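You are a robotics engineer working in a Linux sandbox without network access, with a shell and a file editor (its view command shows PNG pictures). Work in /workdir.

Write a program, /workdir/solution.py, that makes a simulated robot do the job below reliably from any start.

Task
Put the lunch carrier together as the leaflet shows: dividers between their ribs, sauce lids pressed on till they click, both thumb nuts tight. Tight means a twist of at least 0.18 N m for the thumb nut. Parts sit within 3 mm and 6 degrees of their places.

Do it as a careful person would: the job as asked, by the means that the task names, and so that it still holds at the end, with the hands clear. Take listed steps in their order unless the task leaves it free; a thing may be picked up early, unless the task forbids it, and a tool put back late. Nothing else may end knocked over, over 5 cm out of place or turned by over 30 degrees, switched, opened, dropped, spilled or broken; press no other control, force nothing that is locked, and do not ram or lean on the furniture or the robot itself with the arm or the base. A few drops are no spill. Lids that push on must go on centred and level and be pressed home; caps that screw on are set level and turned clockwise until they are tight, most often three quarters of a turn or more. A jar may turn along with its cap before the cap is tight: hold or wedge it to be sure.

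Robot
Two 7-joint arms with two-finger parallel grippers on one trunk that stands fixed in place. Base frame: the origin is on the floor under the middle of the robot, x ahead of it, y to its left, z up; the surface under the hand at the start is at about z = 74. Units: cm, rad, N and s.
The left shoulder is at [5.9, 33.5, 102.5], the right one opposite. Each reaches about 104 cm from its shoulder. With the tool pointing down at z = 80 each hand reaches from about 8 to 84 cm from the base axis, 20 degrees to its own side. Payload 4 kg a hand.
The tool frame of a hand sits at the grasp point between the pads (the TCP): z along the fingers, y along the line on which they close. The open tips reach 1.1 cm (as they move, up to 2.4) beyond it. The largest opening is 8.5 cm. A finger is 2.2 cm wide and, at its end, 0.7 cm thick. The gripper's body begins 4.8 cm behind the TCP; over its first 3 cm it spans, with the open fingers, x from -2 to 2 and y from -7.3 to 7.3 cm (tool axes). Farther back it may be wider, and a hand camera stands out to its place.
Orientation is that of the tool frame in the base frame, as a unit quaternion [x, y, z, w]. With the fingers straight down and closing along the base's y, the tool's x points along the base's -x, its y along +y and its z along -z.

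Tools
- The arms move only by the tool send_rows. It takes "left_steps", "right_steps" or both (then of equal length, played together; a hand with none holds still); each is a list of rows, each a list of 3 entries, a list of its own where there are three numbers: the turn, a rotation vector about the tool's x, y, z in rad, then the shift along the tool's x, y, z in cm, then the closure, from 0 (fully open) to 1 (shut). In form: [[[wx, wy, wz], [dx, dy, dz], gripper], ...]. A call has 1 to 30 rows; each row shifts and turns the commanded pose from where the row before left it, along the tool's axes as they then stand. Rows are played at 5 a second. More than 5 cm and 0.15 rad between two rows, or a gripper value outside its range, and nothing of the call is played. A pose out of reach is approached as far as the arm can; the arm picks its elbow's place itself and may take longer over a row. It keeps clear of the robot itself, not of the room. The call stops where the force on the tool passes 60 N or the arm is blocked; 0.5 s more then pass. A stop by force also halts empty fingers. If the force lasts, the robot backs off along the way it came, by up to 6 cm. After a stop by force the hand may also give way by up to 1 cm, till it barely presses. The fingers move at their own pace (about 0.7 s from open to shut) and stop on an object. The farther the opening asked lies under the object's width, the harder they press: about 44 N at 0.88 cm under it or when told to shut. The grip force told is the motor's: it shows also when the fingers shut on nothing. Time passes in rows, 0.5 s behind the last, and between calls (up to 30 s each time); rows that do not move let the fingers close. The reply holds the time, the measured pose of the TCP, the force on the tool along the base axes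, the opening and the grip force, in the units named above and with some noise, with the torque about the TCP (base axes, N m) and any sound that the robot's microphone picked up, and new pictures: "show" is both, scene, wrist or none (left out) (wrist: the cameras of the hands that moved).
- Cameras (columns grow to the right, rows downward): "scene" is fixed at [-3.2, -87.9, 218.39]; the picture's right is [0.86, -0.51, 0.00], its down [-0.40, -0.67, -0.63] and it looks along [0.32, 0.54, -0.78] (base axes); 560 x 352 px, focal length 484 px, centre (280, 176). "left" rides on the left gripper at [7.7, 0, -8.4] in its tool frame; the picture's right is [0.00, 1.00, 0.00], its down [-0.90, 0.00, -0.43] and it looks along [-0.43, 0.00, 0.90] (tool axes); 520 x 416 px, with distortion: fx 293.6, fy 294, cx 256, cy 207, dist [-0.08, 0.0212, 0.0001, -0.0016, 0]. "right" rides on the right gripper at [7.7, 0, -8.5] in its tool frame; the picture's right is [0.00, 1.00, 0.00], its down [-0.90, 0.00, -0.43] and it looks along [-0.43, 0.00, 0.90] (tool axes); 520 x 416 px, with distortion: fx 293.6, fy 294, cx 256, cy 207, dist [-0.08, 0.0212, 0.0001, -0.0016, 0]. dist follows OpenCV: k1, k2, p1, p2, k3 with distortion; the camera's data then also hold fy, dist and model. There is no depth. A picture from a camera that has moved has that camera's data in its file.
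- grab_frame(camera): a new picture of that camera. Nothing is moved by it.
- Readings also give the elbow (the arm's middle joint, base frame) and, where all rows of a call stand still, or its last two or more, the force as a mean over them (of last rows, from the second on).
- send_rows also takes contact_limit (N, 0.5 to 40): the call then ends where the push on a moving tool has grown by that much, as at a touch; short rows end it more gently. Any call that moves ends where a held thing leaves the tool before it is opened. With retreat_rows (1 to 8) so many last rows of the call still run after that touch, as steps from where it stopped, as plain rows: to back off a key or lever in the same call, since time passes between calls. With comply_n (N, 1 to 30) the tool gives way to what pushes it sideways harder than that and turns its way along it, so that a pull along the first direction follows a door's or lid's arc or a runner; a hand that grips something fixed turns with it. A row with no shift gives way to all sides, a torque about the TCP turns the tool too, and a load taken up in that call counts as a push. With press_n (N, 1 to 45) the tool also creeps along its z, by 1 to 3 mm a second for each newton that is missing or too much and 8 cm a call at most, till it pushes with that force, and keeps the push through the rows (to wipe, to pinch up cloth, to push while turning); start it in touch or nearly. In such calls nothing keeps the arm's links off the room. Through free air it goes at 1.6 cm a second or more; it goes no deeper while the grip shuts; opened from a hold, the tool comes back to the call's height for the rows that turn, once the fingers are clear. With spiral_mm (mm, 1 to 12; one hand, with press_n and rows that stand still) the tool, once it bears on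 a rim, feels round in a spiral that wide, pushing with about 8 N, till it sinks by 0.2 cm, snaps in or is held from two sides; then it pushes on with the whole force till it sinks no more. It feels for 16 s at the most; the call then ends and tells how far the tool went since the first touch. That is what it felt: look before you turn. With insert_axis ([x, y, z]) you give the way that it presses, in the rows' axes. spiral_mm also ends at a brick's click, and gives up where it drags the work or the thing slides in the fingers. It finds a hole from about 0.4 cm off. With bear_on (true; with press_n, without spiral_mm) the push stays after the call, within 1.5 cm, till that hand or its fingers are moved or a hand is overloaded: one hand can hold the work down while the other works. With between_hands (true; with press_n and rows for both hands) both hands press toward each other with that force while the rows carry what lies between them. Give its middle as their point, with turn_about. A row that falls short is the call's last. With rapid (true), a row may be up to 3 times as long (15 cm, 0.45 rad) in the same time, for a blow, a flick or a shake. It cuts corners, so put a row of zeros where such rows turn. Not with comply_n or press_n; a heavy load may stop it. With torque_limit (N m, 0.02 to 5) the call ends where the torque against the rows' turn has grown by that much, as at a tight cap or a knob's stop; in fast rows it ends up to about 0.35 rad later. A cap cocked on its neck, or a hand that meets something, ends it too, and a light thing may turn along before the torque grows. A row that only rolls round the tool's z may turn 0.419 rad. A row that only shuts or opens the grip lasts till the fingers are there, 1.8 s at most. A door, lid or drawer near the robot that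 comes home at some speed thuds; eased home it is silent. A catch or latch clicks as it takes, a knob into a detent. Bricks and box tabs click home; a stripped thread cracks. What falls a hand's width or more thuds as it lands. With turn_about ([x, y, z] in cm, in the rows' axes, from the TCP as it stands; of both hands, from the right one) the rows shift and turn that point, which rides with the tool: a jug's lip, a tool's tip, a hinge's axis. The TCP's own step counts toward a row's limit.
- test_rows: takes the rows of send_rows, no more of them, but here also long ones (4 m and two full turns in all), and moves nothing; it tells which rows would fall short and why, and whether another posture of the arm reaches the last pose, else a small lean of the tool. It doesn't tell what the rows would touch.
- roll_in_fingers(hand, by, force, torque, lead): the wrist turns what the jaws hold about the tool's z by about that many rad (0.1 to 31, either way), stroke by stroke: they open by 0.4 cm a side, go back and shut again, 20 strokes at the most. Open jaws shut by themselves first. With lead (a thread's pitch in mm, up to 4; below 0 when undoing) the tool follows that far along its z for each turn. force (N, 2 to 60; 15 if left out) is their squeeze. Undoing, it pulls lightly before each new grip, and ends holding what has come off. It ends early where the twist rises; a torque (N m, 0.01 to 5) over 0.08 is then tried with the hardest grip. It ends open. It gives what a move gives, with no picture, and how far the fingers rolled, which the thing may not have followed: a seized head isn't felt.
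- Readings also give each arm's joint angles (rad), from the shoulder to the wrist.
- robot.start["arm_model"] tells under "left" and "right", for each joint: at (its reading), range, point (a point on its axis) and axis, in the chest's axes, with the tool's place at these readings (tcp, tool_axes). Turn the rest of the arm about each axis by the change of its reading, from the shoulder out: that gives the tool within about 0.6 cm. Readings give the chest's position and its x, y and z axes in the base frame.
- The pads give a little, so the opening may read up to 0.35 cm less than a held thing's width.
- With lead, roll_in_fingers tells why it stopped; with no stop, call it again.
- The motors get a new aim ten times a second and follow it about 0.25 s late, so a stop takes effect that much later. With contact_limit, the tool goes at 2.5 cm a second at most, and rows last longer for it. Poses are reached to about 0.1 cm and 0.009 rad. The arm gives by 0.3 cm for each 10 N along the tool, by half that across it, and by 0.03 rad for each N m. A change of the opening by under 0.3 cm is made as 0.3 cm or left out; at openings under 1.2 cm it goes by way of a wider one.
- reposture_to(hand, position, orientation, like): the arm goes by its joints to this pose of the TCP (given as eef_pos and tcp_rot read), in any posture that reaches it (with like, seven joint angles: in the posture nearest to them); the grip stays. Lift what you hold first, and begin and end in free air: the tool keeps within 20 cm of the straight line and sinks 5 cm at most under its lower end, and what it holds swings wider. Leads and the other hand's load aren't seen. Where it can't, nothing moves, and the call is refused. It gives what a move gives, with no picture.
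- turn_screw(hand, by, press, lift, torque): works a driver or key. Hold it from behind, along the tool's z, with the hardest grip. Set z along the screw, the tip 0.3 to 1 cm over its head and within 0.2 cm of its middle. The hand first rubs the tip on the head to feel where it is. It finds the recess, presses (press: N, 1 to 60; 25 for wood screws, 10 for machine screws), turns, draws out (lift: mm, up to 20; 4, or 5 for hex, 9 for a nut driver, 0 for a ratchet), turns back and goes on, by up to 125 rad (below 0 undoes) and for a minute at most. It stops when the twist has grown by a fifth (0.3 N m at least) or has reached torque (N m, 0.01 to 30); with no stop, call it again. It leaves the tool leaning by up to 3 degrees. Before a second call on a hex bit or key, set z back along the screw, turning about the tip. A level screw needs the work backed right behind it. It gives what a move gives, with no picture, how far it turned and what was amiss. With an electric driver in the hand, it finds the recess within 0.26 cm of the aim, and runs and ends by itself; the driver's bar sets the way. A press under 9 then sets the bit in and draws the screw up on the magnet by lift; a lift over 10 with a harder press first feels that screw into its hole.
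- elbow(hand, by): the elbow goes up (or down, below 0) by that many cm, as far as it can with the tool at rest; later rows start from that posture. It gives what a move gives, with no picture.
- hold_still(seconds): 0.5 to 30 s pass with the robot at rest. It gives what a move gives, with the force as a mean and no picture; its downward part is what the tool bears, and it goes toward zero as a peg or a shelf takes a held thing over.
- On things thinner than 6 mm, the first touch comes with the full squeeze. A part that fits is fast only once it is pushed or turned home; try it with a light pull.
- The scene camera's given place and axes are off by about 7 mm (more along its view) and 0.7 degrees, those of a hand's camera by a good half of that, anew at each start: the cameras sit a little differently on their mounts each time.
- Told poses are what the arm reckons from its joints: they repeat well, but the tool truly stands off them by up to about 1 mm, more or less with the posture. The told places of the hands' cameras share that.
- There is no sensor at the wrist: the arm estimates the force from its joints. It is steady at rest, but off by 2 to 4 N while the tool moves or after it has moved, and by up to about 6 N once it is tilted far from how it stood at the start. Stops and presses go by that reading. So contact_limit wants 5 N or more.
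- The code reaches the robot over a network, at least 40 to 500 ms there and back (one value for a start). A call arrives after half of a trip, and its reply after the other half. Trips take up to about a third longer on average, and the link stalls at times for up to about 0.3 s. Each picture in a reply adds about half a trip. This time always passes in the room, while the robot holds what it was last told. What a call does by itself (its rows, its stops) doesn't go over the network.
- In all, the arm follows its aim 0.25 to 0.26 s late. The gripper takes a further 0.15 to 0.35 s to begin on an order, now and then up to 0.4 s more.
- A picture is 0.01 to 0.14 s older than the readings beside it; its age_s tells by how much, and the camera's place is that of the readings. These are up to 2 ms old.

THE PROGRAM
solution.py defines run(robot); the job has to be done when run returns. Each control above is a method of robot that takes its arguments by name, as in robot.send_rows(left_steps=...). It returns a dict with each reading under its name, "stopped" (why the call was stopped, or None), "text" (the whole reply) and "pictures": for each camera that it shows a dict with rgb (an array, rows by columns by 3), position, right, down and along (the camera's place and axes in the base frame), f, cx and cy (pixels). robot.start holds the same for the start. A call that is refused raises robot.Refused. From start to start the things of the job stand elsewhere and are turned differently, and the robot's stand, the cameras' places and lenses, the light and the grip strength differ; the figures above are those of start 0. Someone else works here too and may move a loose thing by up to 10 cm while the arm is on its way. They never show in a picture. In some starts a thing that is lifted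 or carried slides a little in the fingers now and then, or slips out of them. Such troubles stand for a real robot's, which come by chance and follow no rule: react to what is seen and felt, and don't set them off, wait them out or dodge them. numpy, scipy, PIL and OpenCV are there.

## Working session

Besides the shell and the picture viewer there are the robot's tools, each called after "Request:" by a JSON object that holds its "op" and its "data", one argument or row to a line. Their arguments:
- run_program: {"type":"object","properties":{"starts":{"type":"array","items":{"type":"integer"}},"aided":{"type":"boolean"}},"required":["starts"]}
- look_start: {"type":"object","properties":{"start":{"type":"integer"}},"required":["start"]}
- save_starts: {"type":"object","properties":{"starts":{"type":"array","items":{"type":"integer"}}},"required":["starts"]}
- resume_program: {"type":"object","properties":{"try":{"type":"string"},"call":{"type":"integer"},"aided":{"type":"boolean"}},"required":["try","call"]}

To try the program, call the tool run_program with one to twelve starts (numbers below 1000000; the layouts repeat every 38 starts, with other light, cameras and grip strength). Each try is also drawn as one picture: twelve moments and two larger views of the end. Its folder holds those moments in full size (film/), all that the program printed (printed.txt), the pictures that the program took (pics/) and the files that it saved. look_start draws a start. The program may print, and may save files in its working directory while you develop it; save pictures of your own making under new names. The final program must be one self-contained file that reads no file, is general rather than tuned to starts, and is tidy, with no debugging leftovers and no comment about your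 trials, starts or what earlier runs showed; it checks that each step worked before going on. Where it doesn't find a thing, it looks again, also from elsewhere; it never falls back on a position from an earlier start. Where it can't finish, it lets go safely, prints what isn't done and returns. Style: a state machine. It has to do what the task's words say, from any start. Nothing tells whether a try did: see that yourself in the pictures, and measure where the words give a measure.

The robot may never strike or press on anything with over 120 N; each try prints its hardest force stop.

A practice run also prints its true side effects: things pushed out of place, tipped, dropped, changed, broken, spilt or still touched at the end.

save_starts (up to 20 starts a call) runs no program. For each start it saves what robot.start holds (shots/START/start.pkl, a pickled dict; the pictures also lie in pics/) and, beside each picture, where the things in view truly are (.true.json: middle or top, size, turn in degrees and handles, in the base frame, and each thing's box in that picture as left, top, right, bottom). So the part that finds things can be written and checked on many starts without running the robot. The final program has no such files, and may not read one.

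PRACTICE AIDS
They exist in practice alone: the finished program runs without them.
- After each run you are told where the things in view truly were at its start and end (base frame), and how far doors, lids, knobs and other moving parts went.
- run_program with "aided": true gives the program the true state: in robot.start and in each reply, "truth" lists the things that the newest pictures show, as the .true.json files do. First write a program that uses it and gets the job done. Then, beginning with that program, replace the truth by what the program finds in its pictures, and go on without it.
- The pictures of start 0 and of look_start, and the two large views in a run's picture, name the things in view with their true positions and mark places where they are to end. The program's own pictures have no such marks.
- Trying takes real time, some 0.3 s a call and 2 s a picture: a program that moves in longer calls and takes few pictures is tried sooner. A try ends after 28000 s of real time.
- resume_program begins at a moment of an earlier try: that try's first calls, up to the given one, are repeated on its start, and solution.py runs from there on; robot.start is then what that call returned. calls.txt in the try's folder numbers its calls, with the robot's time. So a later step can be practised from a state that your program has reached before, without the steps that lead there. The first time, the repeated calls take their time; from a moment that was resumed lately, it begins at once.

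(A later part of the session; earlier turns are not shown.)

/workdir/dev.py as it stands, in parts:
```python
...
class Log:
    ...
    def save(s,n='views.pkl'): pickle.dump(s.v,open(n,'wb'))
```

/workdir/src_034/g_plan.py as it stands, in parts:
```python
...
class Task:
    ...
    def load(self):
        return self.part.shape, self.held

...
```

```bash
cd /workdir && python - <<'E'
import json,glob,os
for f in sorted(glob.glob('runs/034_start210/pics/*.json')):
    n=os.path.basename(f)
    if 375<=int(n[:3])<=460:
        d=json.load(open(f))
        print(n,[round(x,1) for x in d['position']],[round(x,2) for x in d['along']])
E
sed -n 385,412p runs/034_start210/calls.txt | tr '\n' ';'; sed -n 260,300p src/f_arm.py; cat src/g_plan.py
```

```text
376_left.json [52.1, 30.6, 94.7] [0.18, 0.38, -0.91]
378_left.json [52.0, 30.6, 89.9] [0.2, 0.38, -0.9]
382_left.json [52.0, 30.5, 89.9] [0.2, 0.38, -0.9]
384_left.json [55.7, 4.5, 107.3] [0.09, 0.41, -0.91]
386_left.json [50.5, -0.5, 99.3] [0.09, 0.41, -0.91]
399_left.json [50.4, -0.7, 103.5] [0.09, 0.42, -0.9]
402_left.json [59.5, 3.5, 106.6] [0.09, 0.42, -0.9]
404_left.json [52.3, 26.9, 96.9] [0.11, 0.43, -0.9]
406_left.json [58.7, 19.1, 94.3] [0.1, 0.42, -0.9]
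409_left.json [58.6, 19.3, 89.9] [0.11, 0.42, -0.9]
413_left.json [58.5, 19.2, 89.9] [0.11, 0.42, -0.9]
416_left.json [56.1, 5.4, 107.4] [-0.02, 0.42, -0.91]
418_left.json [52.2, 2.3, 99.4] [-0.02, 0.42, -0.91]
427_left.json [52.1, 2.4, 103.2] [-0.01, 0.41, -0.91]
430_left.json [43.8, 8.1, 106.6] [-0.01, 0.41, -0.91]
432_left.json [42.8, 27.1, 97.1] [0.0, 0.4, -0.92]
434_left.json [49.4, 19.5, 94.0] [0.0, 0.4, -0.92]
438_left.json [48.3, 19.3, 87.8] [0.09, 0.42, -0.9]
443_left.json [48.2, 19.2, 89.3] [0.1, 0.42, -0.9]
445_left.json [49.3, -0.4, 106.6] [-0.32, 0.3, -0.9]
447_left.json [59.0, 1.3, 101.6] [-0.31, 0.3, -0.9]
457_left.json [44.6, 1.1, 108.4] [0.37, 0.21, -0.9]
459_left.json [59.2, -2.8, 108.4] [-0.22, 0.37, -0.9]
385 883.9 s send_rows;386 886.4 s send_rows;387 887.7 s send_rows;388 888.9 s send_rows;389 890.1 s send_rows;390 892.1 s send_rows;391 894.7 s send_rows;392 896.7 s send_rows;393 897.9 s send_rows;394 908.4 s send_rows;395 909.5 s send_rows;396 913.6 s send_rows;397 914.8 s send_rows;398 916.7 s send_rows;399 917.9 s send_rows;400 919.0 s send_rows;401 920.1 s send_rows;402 921.3 s send_rows;403 922.6 s send_rows;404 924.1 s send_rows;405 926.2 s send_rows;406 930.9 s send_rows;407 932.0 s send_rows;408 936.3 s send_rows;409 937.5 s send_rows;410 941.9 s send_rows;411 943.1 s send_rows;412 980.1 s send_rows;        before = self.tool
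        self.grip(0.0)
        drawn = (inv(before) @ self.tool)[1, 3]
        if abs(drawn) > 0.1:
            self.send([[[0.0] * 3, [0.0, drawn, 0.0], self.closure]] + self.rest())
        log("  pinch", drawn, self.force, self.gap)  #dbg

    @property
    def holding(self):
        return self.gap > self.asked + 0.13 and self.squeeze > 4

    def look(self):
        """A picture from where the hand stands."""
        self.send(self.rest(), show="wrist")
        view = view_of(self.camera, self.reply["pictures"][self.name], self.tool[:3, 3], self.gap)
        self.tool = view.tool
        record(self, view)  #dbg
        return view


# ---------------------------------------------------------------- grips, seats and ways

class Grip:
    """How a kind of part is held: its width there, the openings before and after, the places
    (x, y, z, yaw) of the finger tips on it and the tool's leans, the preferred ones first.

    The places are given in the frame `basis` of the part, and the tips go `beyond` them.
    """

    def __init__(self, width, opening, release, places, squeeze=0.0, over_floor=False,
                 leans=(0, 5, 10, 15, 22), beyond=0.0, basis=level()):
        self.width, self.opening, self.release, self.places = width, opening, release, places
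        self.squeeze, self.over_floor, self.leans, self.beyond, self.basis = squeeze, over_floor, leans, beyond, basis

    def grasps(self):
        """Poses of the tool in the part's frame, each with a cost."""
        for lean in dict.fromkeys(sign * lean for lean in self.leans for sign in (-1, 1)):
            lift = 1.1 * abs(math.sin(lean * DEG)) * self.over_floor
            for k, (x, y, z, yaw) in enumerate(self.places):
                tips = self.basis @ tool_pose((x, y, z + lift), yaw * DEG, lean * DEG)
                yield tips @ level(z=self.beyond - tip_reach(self.width)), abs(abs(lean) - self.leans[0]) / 4 + 0.3 * k


def on_wall(angle, yaw):
    return (*(5.15 * heading((90 + angle) * DEG))[:2], 3.3, angle + yaw)


ON_ITS_FACE = pose(UP * DIVIDER_TOP / 2, rot(X * 90 * DEG))
GRIPS = dict(
    frame=Grip(0.76, 3.0, 2.8, [(ROD_X, 0, 15.8, 90), (ROD_X, 0, 15.8, -90)]),
    pot=Grip(0.4, 2.6, 1.4, [on_wall(angle, yaw) for angle in (0, 20, -20) for yaw in (0, 180)]),
    divider=Grip(0.29, 1.8, 1.3, [(-1.5, 0, z, 0) for z in (1.4, 1.8, 2.2)]),
    lid=Grip(1.97, 3.8, 2.9, [(0, 0, 0.5, 0)], over_floor=True),
    cup=Grip(0.7, 1.9, 1.4, [(0, 1.63, 0.8, 0), (0, 1.63, 0.8, 180)], over_floor=True),
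    cap=Grip(4.15, 5.8, 4.7, [(0.3, 0, 0.3, 0), (-0.3, 0, 0.3, 0)], squeeze=3.6, over_floor=True),
    bar=Grip(1.52, 3.6, 2.6, [(0, 0, 2.8, 0)]),
    nut=Grip(2.45, 4.4, 3.4, [(0, 0, 0.4, 0)], over_floor=True))

# A part on its side is taken with the tool leaning one way and stood up with it leaning the other way.
# A divider that lies flat is taken by its edges and passed to the other hand.
RIGHTING = (48, 56, 38, 65, 30, 74)
SIDE_GRIPS = dict(
    pot=Grip(0.5, 2.6, 1.8, [on_wall(angle, 0) for angle in (0, 20, -20, 40, -40, 60, -60)], leans=RIGHTING),
    cup=Grip(3.96, 6.0, 5.4, [(0, 0, 1.5, 0)], squeeze=3.4, leans=RIGHTING, beyond=0.6),
    bar=Grip(6.18, 8.2, 8.2, [(0, 0, 1.9, 90)], leans=RIGHTING),
    nut=Grip(2.45, 4.4, 3.6, [(0, 0, 1.35, 0)], leans=RIGHTING, beyond=0.6),
    divider=Grip(DIVIDER_TOP, 4.4, 4.8, [(x, 0, -0.25, 0) for x in (3.2, 4.2, 2.4)], leans=(0, 6, 14),
                 basis=ON_ITS_FACE))
# A nut that lies upside down is laid on its side first.
UPTURNED_GRIP = Grip(2.45, 4.4, 3.6, [(0, 0, 1.35, 0)], leans=RIGHTING, beyond=0.6, basis=overturned(NUT_TOP))

SWING = 50 * DEG


def grip_for(part):
    if part.kind == "nut" and tilt_of(part.T) > 130 * DEG:
        return UPTURNED_GRIP
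    return SIDE_GRIPS[part.kind] if tipped(part.T) and part.kind in SIDE_GRIPS else GRIPS[part.kind]


def flip(axis):
    """Half a turn of a divider about its length (X) or in its own plane (UP), which leaves it as it is."""
    return ON_ITS_FACE @ pose(matrix=rot(axis * math.pi)) @ inv(ON_ITS_FACE)


def turns(kind):
    """The turns about its own axis that leave a part of this kind as it is."""
    return [level(yaw=angle * DEG) for angle in range(0, 360, 15 if kind in ROUND else 180)]


class Seat:
    """Where a part is to be let go: on a base part, or on the table if there is none.

    The part first meets its base `entry` cm higher up.  At a loose seat it is left to drop the rest.
    A part that is screwed on is turned by `swing` to either side.
    """

    def __init__(self, base, offset, entry, cost=0.0, loose=False, swing=0.0):
        self.base, self.offset, self.entry, self.cost, self.loose, self.swing = base, offset, entry, cost, loose, swing

    @property
    def goal(self):
        if self.base is None:
            return self.offset
        height = self.offset[2, 3] + self.entry
        return level(*apply(self.base.T, UP * height) - UP * height, yaw_of(self.base.T)) @ self.offset


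def side_seats(arm, spare):
    """Seats for a nut on its side at a spare seat, with its axis across the arm's reach."""
    middle = spare.goal[:3, 3] + UP * WHOLE_NUT.box[1, 0]
    axes = [heading(arm.azimuth(spare.goal) + angle * DEG) for angle in (0, 180, 30, 210, -30, 150)]
    return [Seat(None, pose(middle, rot(axis * 90 * DEG)) @ level(z=-KNURL_Z), spare.entry) for axis in axes]


def best_end(arm, obstacles, kind, seats, grasp, gap, start, least=0.1):
    """Cost, seat and turn for the best way to have the part at one of the seats with this grasp."""
    best = None
    for seat, turn in itertools.product(seats, turns(kind)):
        T = seat.goal @ turn
        rise = max(seat.entry + 2, TABLE + ROD_TOP + 1.5 - T[2, 3] if seat.base else 0)
        cost = seat.cost + 0.3 * arm.effort(start, T @ grasp, 100, 1.0)
        tools = [T @ level(yaw=angle) @ grasp for angle in {-seat.swing, 0.0, seat.swing}]
        if tipped(T):
            _, roll, rake = tools[0][2, :3]
            if abs(roll) > 0.45 or rake > -0.3:
                continue
            cost += 10 * abs(roll)
        if (best and cost > best[0]) or not all(map(arm.reaches, [*tools, lifted(T, rise) @ grasp])):
            continue
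        tools += [lifted(T, h) @ grasp for h in (0.7, 1.5, 3, 5, 7.5, 10, 13)]
        room = min(obstacles.clearance(tool, gap) for tool in tools)
        cost += 0.5 / min(max(room, 0.1), 2.0) + 30 * max(0.1 - room, 0)
        if room > least and (best is None or cost < best[0]):
            best = cost, seat, turn
    return best


class Task:
    """Taking one part to one of its seats, with the arm and the grasp that suit best."""

    def __init__(self, scene, arms, part, seats):
        self.part, self.seats, self.grip = part, seats, grip_for(part)
        self.cost, self.arm, self.grasp = math.inf, None, None
        self.gripped, self.held, self.seat, self.turn, self.misses = None, None, None, None, 0
        obstacles, lying = scene.obstacles(part), [Seat(None, part.T, 2.0)]
        for (grasp, cost), arm in itertools.product(self.grip.grasps(), arms):
            cost += 0.05 * np.linalg.norm(part.T[:2, 3] - arm.shoulder[:2])
            if cost > self.cost or (part.kind == "nut" and seats[0].base and grasp[2, 2] > -0.999):
                continue
            pick = best_end(arm, obstacles, part.kind, lying, grasp, self.grip.opening, arm.parking)
            if pick:
                tool = part.T @ pick[2] @ grasp
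                drop = best_end(arm, obstacles, part.kind, seats, grasp, self.grip.release, tool)
                cost += pick[0] + sum(8 / (1 + np.linalg.norm(tool - T)) for T in part.blocked)
                if drop and cost + drop[0] < self.cost:
                    self.cost, self.arm, self.grasp = cost + drop[0], arm, pick[2] @ grasp

    @property
    def load(self):
        return self.part.shape, self.held

    def tool_at(self, height):
        """The tool's pose when the held part is this high over its seat."""
        return lifted(self.seat.goal @ self.turn, height) @ inv(self.held)

    def height(self):
        """How high the held part is over its seat."""
        return (inv(self.seat.goal) @ self.arm.tool @ self.held)[2, 3]


def over_nut(arm, obstacles, nut):
    """The upright pose from which the arm can turn a nut on its rod to both sides."""
    grasp, seat = next(GRIPS["nut"].grasps())[0], Seat(None, nut.T, 0.3, swing=SWING)
    end = best_end(arm, obstacles, "nut", [seat], grasp, GRIPS["nut"].release, arm.tool)
    if end is None:
        raise Setback("the nut cannot be reached")
    return nut.T @ end[2] @ grasp


def brace(arm, obstacles, other_hand, nut):
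    """The leaning pose in which the arm can hold a nut with the most room round the hand."""
    best = None
    for yaw, lean in itertools.product(range(0, 360, 15), (-35, -25, 25, 35)):
        tool = tool_pose(nut.T[:3, 3] + UP, yaw * DEG, lean * DEG) @ level(z=1.1 - tip_reach(GRIPS["nut"].width))
        if arm.reaches(tool, 0.5) and arm.reaches(raised(tool, 5)):
            room = min(min(5 * obstacles.clearance(T, 4.0), other_hand.clearance(T, 4.0))
                       for T in (tool, raised(tool, 2.5), raised(tool, 5)))
            merit = min(room, 3.0) - 0.1 * arm.effort(arm.tool, tool, 100, 1.0)
            if room > 0.2 and (best is None or merit > best[0]):
                best = merit, tool
    if best is None:
        raise Setback("the other hand cannot hold the carrier")
    log("  brace", best[0], desc(best[1] @ pose(matrix=DOWN)))  #dbg
    return best[1]


def hang(tool, load):
    """How far the finger tips or the load reach below the TCP."""
    if load is None:
        return 2.5
    return max(2.5, tool[2, 3] - apply(tool @ load[1], load[0].balls)[:, 2].min())


def flight(arm, obstacles, start, target, load, floor):
    """The two ends of the lowest clear level way from over the start to over the target."""
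    lowest = max(start[2, 3], target[2, 3], floor + max(hang(start, load), hang(target, load)))
    for height in np.arange(lowest, lowest + 40):
        A, B = (arm.drawn_in(raised(T, height - T[2, 3])) for T in (start, target))
        way = arm.between(A, B, np.linspace(0, 1, math.ceil(arm.effort(A, B, 1.5, 0.15)) + 2))
        if all(obstacles.clearance(T, max(arm.gap, arm.asked), load) > 1.2 for T in way):
            return A, B
    raise Setback("there is no clear way")


def plumb(arm, T, over):
    """A stop between T and a pose over it that keeps the way upright as long as the arm reaches."""
    heights = [h for h in np.arange(over[2, 3] - T[2, 3], 0, -0.5) if arm.reaches(raised(T, h))]
    return [raised(T, heights[0])] if heights and apart(T, over) > 0.2 else []


def way(arm, obstacles, start, target, load, floor):
    """The stops on the way to the target: up, across and down."""
    A, B = flight(arm, obstacles, start, target, load, floor)
    stops = [start, *plumb(arm, start, A), A, B, *plumb(arm, target, B)]
    return [T for before, T in zip(stops, stops[1:])
            if min(arm.effort(before, T, 0.3, 0.02), arm.effort(T, target, 0.3, 0.02)) > 1] + [target]


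def low_way(scene, arm, part, target, load):
    """The stops for carrying a part to the carrier: low and round other things, and up only beside it."""
    obstacles, carrier, best = scene.obstacles(part), scene.of("frame")[0].T, None
    floor, radius = TABLE + 4, 9.5 + part.shape.box[1, 0]
    if apart(part.T, carrier) > radius:
        for angle in np.arange(-105, 106, 21) * DEG:
            foot = level(*(carrier[:3, 3] + radius * heading(angle))[:2], floor)
            foot = moved(target, foot[:3, 3] - (target @ load[1])[:3, 3])
            if arm.reaches(foot) and arm.reaches(raised(foot, target[2, 3] - foot[2, 3])):
                end = flight(arm, obstacles, arm.tool, foot, load, floor)[1]
                cost = end[2, 3] + 0.2 * apart(arm.tool, foot)
                if best is None or cost < best[0]:
                    best = cost, end
    if best is None or best[1][2, 3] > target[2, 3] - 3:
        return way(arm, obstacles, arm.tool, target, load, floor)
    return way(arm, obstacles, arm.tool, best[1], load, floor) + way(arm, obstacles, best[1], target, load, floor)


def vantage(scene, arm, part, over, task=None):
    """A pose near the given one from which the camera learns the most about a part."""
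    carried = [task.part] if task else []
    obstacles, others = scene.obstacles(*carried), scene.near(part.T, part, *carried)
    gap = max(arm.gap, arm.asked)

    def knowledge(tool):
        spot = Viewpoint(arm.camera, tool, gap, [(task.part.shape, tool @ task.held)] if task else [])
        J = Trace(spot, part.shape, part.T, others).motion(part.T[:3, 3] + UP * part.shape.box[1, 2])
        return J.T @ J

    known, best = knowledge(over) + np.diag([1, 1, 100, 1e4, 1e4, 10]), None
    clear = max(0.0, TABLE + ROD_TOP + 1.5 + hang(over, task and task.load) - over[2, 3]) * part.built
    for x, y, z in itertools.product((-6, -3, 0, 3, 6), (-8, -4, 0, 4, 8), (0.5, 3.5)):
        tool = arm.drawn_in(raised(over, clear + z) @ level(x, y))
        if arm.reaches(tool) and obstacles.clearance(tool, gap, task and task.load) > 1.2:
            doubt = np.diag(np.linalg.inv(known + knowledge(tool)))
            cost = (doubt @ (1, 1, 0.3, 0, 0, 40 * (part.kind not in ROUND))) * (1 + math.hypot(x, y) / 30)
            if best is None or cost < best[0]:
                best = cost, tool
    return best[1] if best else arm.drawn_in(raised(over, clear + 3))
```

```bash
cd /workdir && python - <<'E'
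from PIL import Image
ims=[Image.open(f'runs/034_start210/pics/{n}_left.png') for n in (443,445,447,457,459,462)]
W=Image.new('RGB',(1560,832))
for i,m in enumerate(ims): W.paste(m,((i%3)*520,(i//3)*416))
W.save('/tmp/m.png')
E
grep -n "def review" -A32 src/e_find.py; grep -n "def locate" -A45 src/e_find.py | head -120; grep -n "class Part" -A30 src/e_find.py
```

```text
299:    def review(self, views, *without):
300-        """Notes which of the loose parts in view are no longer at their places, and looks for them."""
301-        gone = []
302-        for part in self.parts:
303-            if not (part.built or part in without):
304-                others = self.near(part.T, part, *without)
305-                skin = apply(part.T, part.shape.skin)
306-                clear = [view for view in views if view.shows(skin, others).mean() > 0.85]
307-                if clear and Fit(clear, part.shape, part.T, (0.3, 0.3, 0.03, 0.03), others).support() < SEEN:
308-                    gone.append(part)
309-        for part in gone:
310-            log("  gone", part, desc(part.T))  #dbg
311-            part.lost = True
312-        for part in gone:
313-            self.locate(part, views, 14, False)
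314-
315-    def locate(self, part, views, reach, fallen):
316-        """Searches for a loose part round where it last was.  True if it is found."""
317-        low, high = part.T[:3, 3] - reach - 6, part.T[:3, 3] + reach + 6
318-        stack = Stack(views, (*low[:2], TABLE), (*high[:2], TABLE + (26 if fallen else 7)))
319-        found = self.standing(views, stack, part.kind, 3, part)
320-        if fallen:
321-            tiers = [p for p in self.parts if p.built and p.kind in ("pot", "lid")]
322-            top = max(tiers, key=lambda p: p.T[2, 3], default=None)
323-            floors = {TABLE, TABLE + BOARD, *(top.T[2, 3] + np.array([POT_FLOOR, top.shape.box[1, 2]]) if top else ())}
324-            poses = stack.peaks(part.shape, attitudes(part.kind), sorted(floors), 12)
325-            found += self.candidates(views, poses, part.kind, 5, part)
326-        # A part that lies on its side or upside down has to be borne out better than one that stands.
327-        for support, new in sorted(found, key=lambda entry: np.interp(entry[1].T[2, 2], *SUSPICION) - entry[0]):
328-            alike = min(self.of(part.kind), key=lambda p: np.linalg.norm((p.tint - new.tint) * (0.3, 1, 1)))
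329-            if support > FOUND and (alike is part or not part.colour):
330-                part.T, part.lost = new.T, False
331-                log("  located", part, desc(part.T), support)  #dbg
315:    def locate(self, part, views, reach, fallen):
316-        """Searches for a loose part round where it last was.  True if it is found."""
317-        low, high = part.T[:3, 3] - reach - 6, part.T[:3, 3] + reach + 6
318-        stack = Stack(views, (*low[:2], TABLE), (*high[:2], TABLE + (26 if fallen else 7)))
319-        found = self.standing(views, stack, part.kind, 3, part)
320-        if fallen:
321-            tiers = [p for p in self.parts if p.built and p.kind in ("pot", "lid")]
322-            top = max(tiers, key=lambda p: p.T[2, 3], default=None)
323-            floors = {TABLE, TABLE + BOARD, *(top.T[2, 3] + np.array([POT_FLOOR, top.shape.box[1, 2]]) if top else ())}
324-            poses = stack.peaks(part.shape, attitudes(part.kind), sorted(floors), 12)
325-            found += self.candidates(views, poses, part.kind, 5, part)
326-        # A part that lies on its side or upside down has to be borne out better than one that stands.
327-        for support, new in sorted(found, key=lambda entry: np.interp(entry[1].T[2, 2], *SUSPICION) - entry[0]):
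328-            alike = min(self.of(part.kind), key=lambda p: np.linalg.norm((p.tint - new.tint) * (0.3, 1, 1)))
329-            if support > FOUND and (alike is part or not part.colour):
330-                part.T, part.lost = new.T, False
331-                log("  located", part, desc(part.T), support)  #dbg
332-                show(views, part.shape, part.T, self.near(part.T, part))  #dbg
333-                return True
334-        return False
335-
336:    def locate_carrier(self, views, *without):
337-        """Searches for the carrier by its topmost large part, then for its rods.  True if it is found."""
338-        frame = self.of("frame")[0]
339-        top = max((p for p in self.parts if p.built and p.shape.box[1, 0] > 5), key=lambda p: p.T[2, 3])
340-        stack = Stack(views, top.T[:3, 3] - (20, 20, 0), top.T[:3, 3] + (20, 20, 6))
341-        fits = [polish(views, top.shape, T, []) for T in stack.peaks(top.shape, spins(top.kind, 4), [top.T[2, 3]], 3)]
342-        fits = [fit for fit in fits if fit.support() > CLEAR and abs(fit.T[2, 3] - top.T[2, 3]) < 0.4]
343-        if not fits:
344-            return False
345-        found = max(fits, key=Fit.support).T
346-        turn = 0.0 if top.kind in ROUND else wrap(yaw_of(found) - yaw_of(top.T), math.pi)
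347-        self.carry_along(top.T, level(*found[:3, 3], yaw_of(top.T) + turn))
348-        if top.kind != "bar":
349-            starts = [moved(frame.T, turn=UP * angle * DEG) for angle in np.arange(-90, 90, 1.5)]
350-            others = [(p.shape, p.T) for p in self.parts if p.built and p is not frame]
351-            self.carry_along(frame.T, search(views, frame.shape, starts, grid((0.2, 0.2, 0), 0.1), 1.5, others))
352-        log("  carrier", desc(frame.T))  #dbg
353-        return True
167:class Part:
168-    def __init__(self, kind, T, tint=None):
169-        self.kind, self.shape, self.T, self.tint = kind, SHAPES[kind], T, tint
170-        self.colour, self.built, self.lost, self.fallen, self.pressed = None, False, False, False, False
171-        self.blocked = []  # poses of the tool at which the fingers could not get round it
172-
173-    @property
174-    def middle(self):
175-        return apply(self.T, self.shape.box.mean(0))
176-
177-    def __str__(self):
178-        return f"{self.colour} {self.kind}" if self.colour else self.kind
179-
180-
181-class Scene:
182-    """The parts with their poses, and where the table is flat."""
183-
184-    def __init__(self):
185-        self.parts, self.rough, self.hull, self.back = [], None, None, AREA[1, 0]
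186-
187-    def of(self, kind):
188-        return [part for part in self.parts if part.kind == kind]
189-
190-    def near(self, T, *without):
191-        return [(p.shape, p.T) for p in self.parts if p not in without and not p.lost and apart(p.T, T) < 22]
192-
193-    def obstacles(self, *without):
194-        return Obstacles([(p.shape, p.T) for p in self.parts if p not in without], self.back)
195-
196-    def candidates(self, views, poses, kind, count, *without):
197-        """New parts of this kind at the first of the rough poses that suit it, each with its support."""
```

View /tmp/m.png

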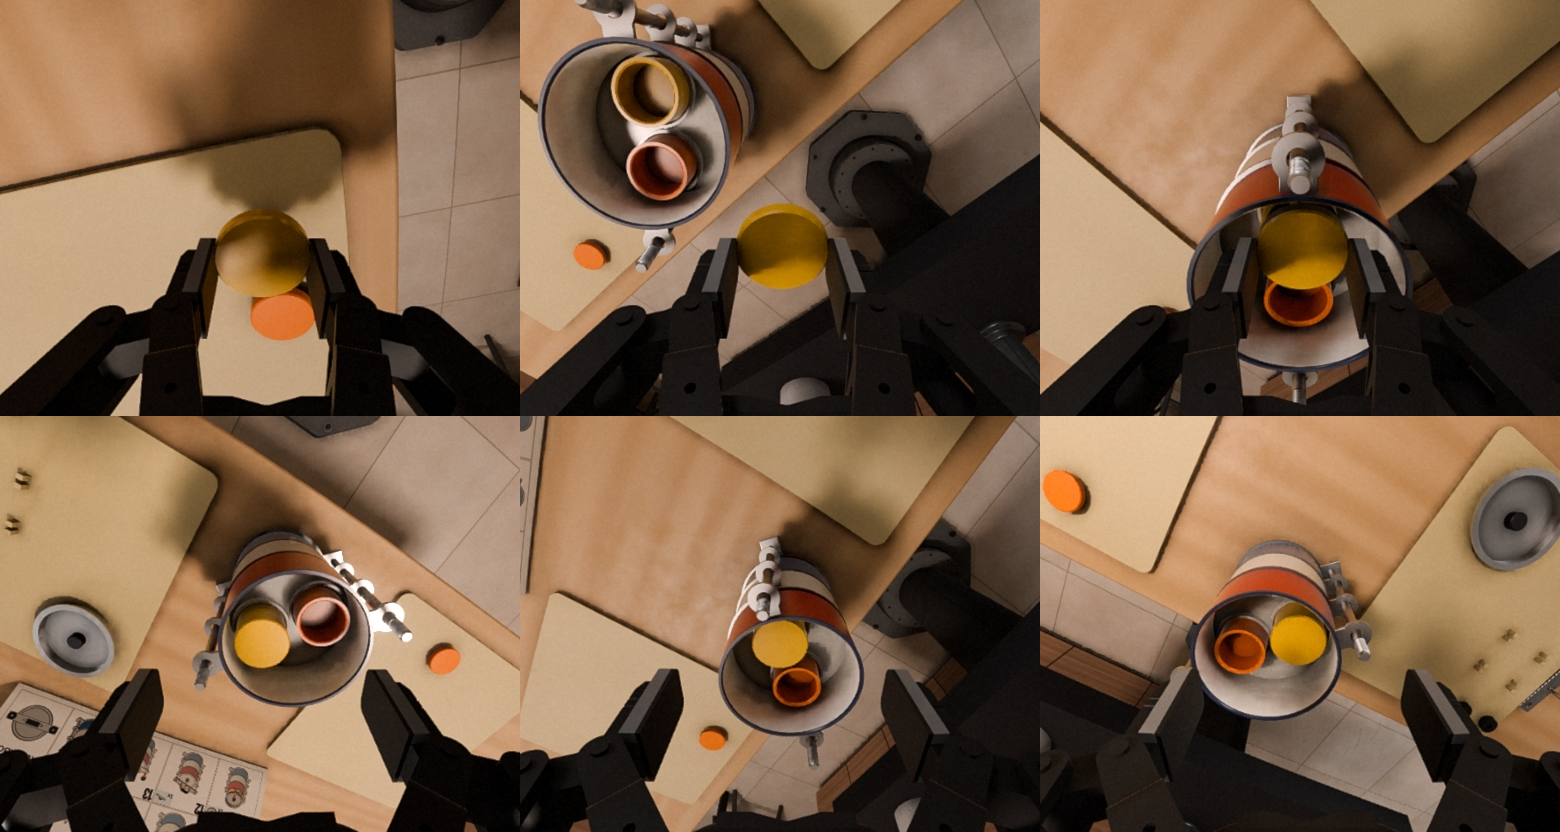

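```bash
cd /workdir && cat build.py && ls . exp; grep -l "No click" runs/*/printed.txt | head; ls runs/033_start190 | head -20
```

```text
"""build.py            -> lib.py (with #dbg lines, plus harness)
   build.py dev [k=v]  -> also solution.py = dev build
   build.py final      -> solution.py without #dbg lines and harness"""
import glob,sys,re
src=''.join(open(f).read() for f in sorted(glob.glob('/workdir/src/*.py')))
dev=src+open('/workdir/harness.py').read()
open('/workdir/lib.py','w').write(dev)
if 'dev' in sys.argv:
    extra=''.join(f'\nDEV[{a.split("=")[0]!r}]={a.split("=",1)[1]!r}' for a in sys.argv if '=' in a)
    open('/workdir/solution.py','w').write(dev+extra+'\n')
if 'final' in sys.argv:
    open('/workdir/solution.py','w').write(''.join(l for l in src.splitlines(True) if not l.rstrip().endswith('#dbg')))
.:
__pycache__
build.py
d0.pkl
dbg.py
dev.py
div.pkl
e1.py
e2.py
e3.py
e4.py
e5.py
e6.py
ed.py
exp
fing.py
fits.py
geo.pkl
geo.py
gfit.py
harness.py
lg.sh
lib.py
mg.py
montage.py
old_g_job.py.txt
pics
rect.py
runs
shots
show.py
sl.py
solution.py
solution_034.py
src
src_024
src_026
src_028
src_029
src_030
src_031
src_033
src_034
start0
surv.py
t.py
t1.py
t10.py
t11.py
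t2.py
t20.py
t21.py
t3.py
t30.py
t31.py
t32.py
t33.py
t34.py
t35.py
t36.py
t37.py
t38.py
t39.py
t4.py
t40.py
t41.py
t42.py
t43.py
t43s.py
t5.py
t50.py
t51.py
t52.py
t53.py
t54.py
t55.py
t56.py
t57.py
t58.py
t59.py
t6.py
t60.py
t61.py
t7.py
t8.py
t9.py
tab.py
tr.py
tr2.py
tr3.py
tw.py
tw2.py
tw3.py
unused.py
v
ver.py

exp:
a.py
b.py
n.py
nut.py
r.py
s.py
tip.py
tq.py
```

```bash
cd /workdir && cat exp/nut.py | head -70; grep -n "CAP_\|CUP_\|RING_X\|POT_" src/b_shapes.py | head -30; grep -n "def attitudes" -A22 src/e_find.py; grep -n "def tipped" -A3 src/*.py
```

```text
import os
def main(robot):
    start = int(os.getcwd().split('start')[-1].split('_')[0].strip('/'))
    job = Job(robot); job.survey(); scene = job.scene
    def until(state, stop):
        while state and not stop(state):
            log("STATE", state.__name__, job.task and job.task.part); checkpoint(job, state.__name__)
            try: state = state()
            except (Setback, robot.Refused) as s:
                job.setbacks += 1; log("SETBACK", s); print('setback', s)
                state = job.recover if job.setbacks < 5 else None
        return state
    if start >= 122:
        until(job.choose, lambda s: s == job.lower and job.task.part.kind == 'pot')
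        x, off = {122: (1, 0.5), 123: (-1, 0.5), 124: (1, -0.6), 125: (-1, -0.4)}[start]
        job.frame.T = job.frame.T @ level(x * ROD_X) @ level(yaw=off / 13.2) @ level(-x * ROD_X)
        until(job.lower, lambda s: s == job.choose and len(job.done) == 1)
        print('done', len(job.done)); return
    tilt, height = {114: (150, 4), 115: (145, 7), 116: (150, 12), 117: (140, 4), 118: (95, 3), 119: (150, 5), 120: (120, 16), 121: (150, 6)}[start]
    part = sorted(scene.of('nut'), key=lambda p: p.T[0, 3])[start % 2]; home = part.T; found = None
    grip = Grip(2.45, 4.4, 3.6, [(0, 0, 1.35, 0)], leans=(60, 54), beyond=0.6)
    keep = GRIPS['nut']; GRIPS['nut'] = grip
    task = Task(scene, job.arms, part, [Seat(None, home, 1.4)]); GRIPS['nut'] = keep
    arm = task.arm
    if not arm: print('no way to tip'); return
    job.task = task; job.fetch(); job.grasp()
    for spare in job.spare_seats(part, arm):
        for yaw in range(0, 360, 15):
            for spin in range(0, 360, 15):
                T = pose(spare.goal[:3, 3] + UP * (height + 1.5), rot(UP * yaw * DEG) @ rot(X * tilt * DEG) @ rot(UP * spin * DEG))
                tool = T @ inv(task.held)
                if tool[2, 2] < 0.1 and abs(tool[2, 1]) < 0.15 and arm.reaches(tool, 2) and arm.reaches(raised(tool, 8)) and scene.obstacles(part).clearance(tool, 4.4) > 0.6:
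                    c = arm.effort(arm.tool, tool, 100, 1)
                    if not found or c < found[0]: found = c, tool
        if found: break
    if not found: print('no way to drop'); return
    arm.move(*way(arm, scene.obstacles(part), arm.tool, found[1], task.load, TABLE + 4))
    log('DROP', desc(arm.tool @ task.held))
    arm.grip(5.0); arm.send(arm.rest(3))
    LEAFLET[:] = [('nut', None)]; job.frame.built = True
    Job.seats = lambda *a: [Seat(None, home, 1.4)]
    Job.fit_base = lambda *a: True
    until(job.recover, lambda s: s == job.choose and not tipped(part.T))
    print('end', desc(part.T))
73:POT_TOP, POT_FLOOR, EAR_TOP, RIB_TOP, RING_X = 5.5, 0.3, 4.88, 3.3, 2.4
75:DIVIDER_TOP, CUP_TOP, CAP_TOP, NUT_TOP, KNURL_Z, GRIP_Z = 3.4, 2.6, 1.19, 1.6, 1.04, 4.0
136:    s.circle("rim", 1.98, CUP_TOP, 32)
137:    s.circle("rim", 1.68, CUP_TOP, 32, hole=True)
141:    return s.done(np.vstack([ring(1.98, 1.4), ring(1.83, CUP_TOP), ring(1.68, 1.8)]))
146:    s.circle("top", 2.01, CAP_TOP, 40)
150:    return s.done(np.vstack([ring(1.3, CAP_TOP), ring(2.1, 0.85), ring(1.85, 0.5)]))
124:def attitudes(kind):
125-    """All the ways a fallen part may lie."""
126-    if kind in ("divider", "bar"):
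127-        return [spin @ rot(Y * pitch * DEG) @ rot(X * roll * DEG) for spin in spins(kind, 5)
128-                for pitch in (-20, -8, 0, 8, 20) for roll in (-90, -65, -35, 0, 35, 65, 90)]
129-    return leanings(180)
130-
131-
132-def find_fallen_nut(views, rough, others):
133-    """A nut's pose however it lies, from a rough one.
134-
135-    On its side, the collar tells which end is its top.  On an end, the dark mouth of its hole does.
136-    """
137-    def mouth(T):
138-        contrast = 0.0
139-        for view in views:
140-            z = NUT_TOP * (apply(inv(T), view.place[:3, 3])[2] > NUT_TOP / 2)
141-            rings = apply(T, [ring(radius, z, 24) for radius in (0.15, 0.25, 0.32, 0.5, 0.56)])
142-            light = sample(view.lab, view.project(rings))[..., 0]
143-            contrast += (light[3:].mean() - light[:3].mean()) / len(views)
144-        return contrast
145-
146-    middle, shifts = apply(rough, UP * KNURL_Z), grid((0.6, 0.6, 0.6), 0.15)
src/a_base.py:70:def tipped(T):
src/a_base.py-71-    return tilt_of(T) > 50 * DEG
src/a_base.py-72-
src/a_base.py-73-
```

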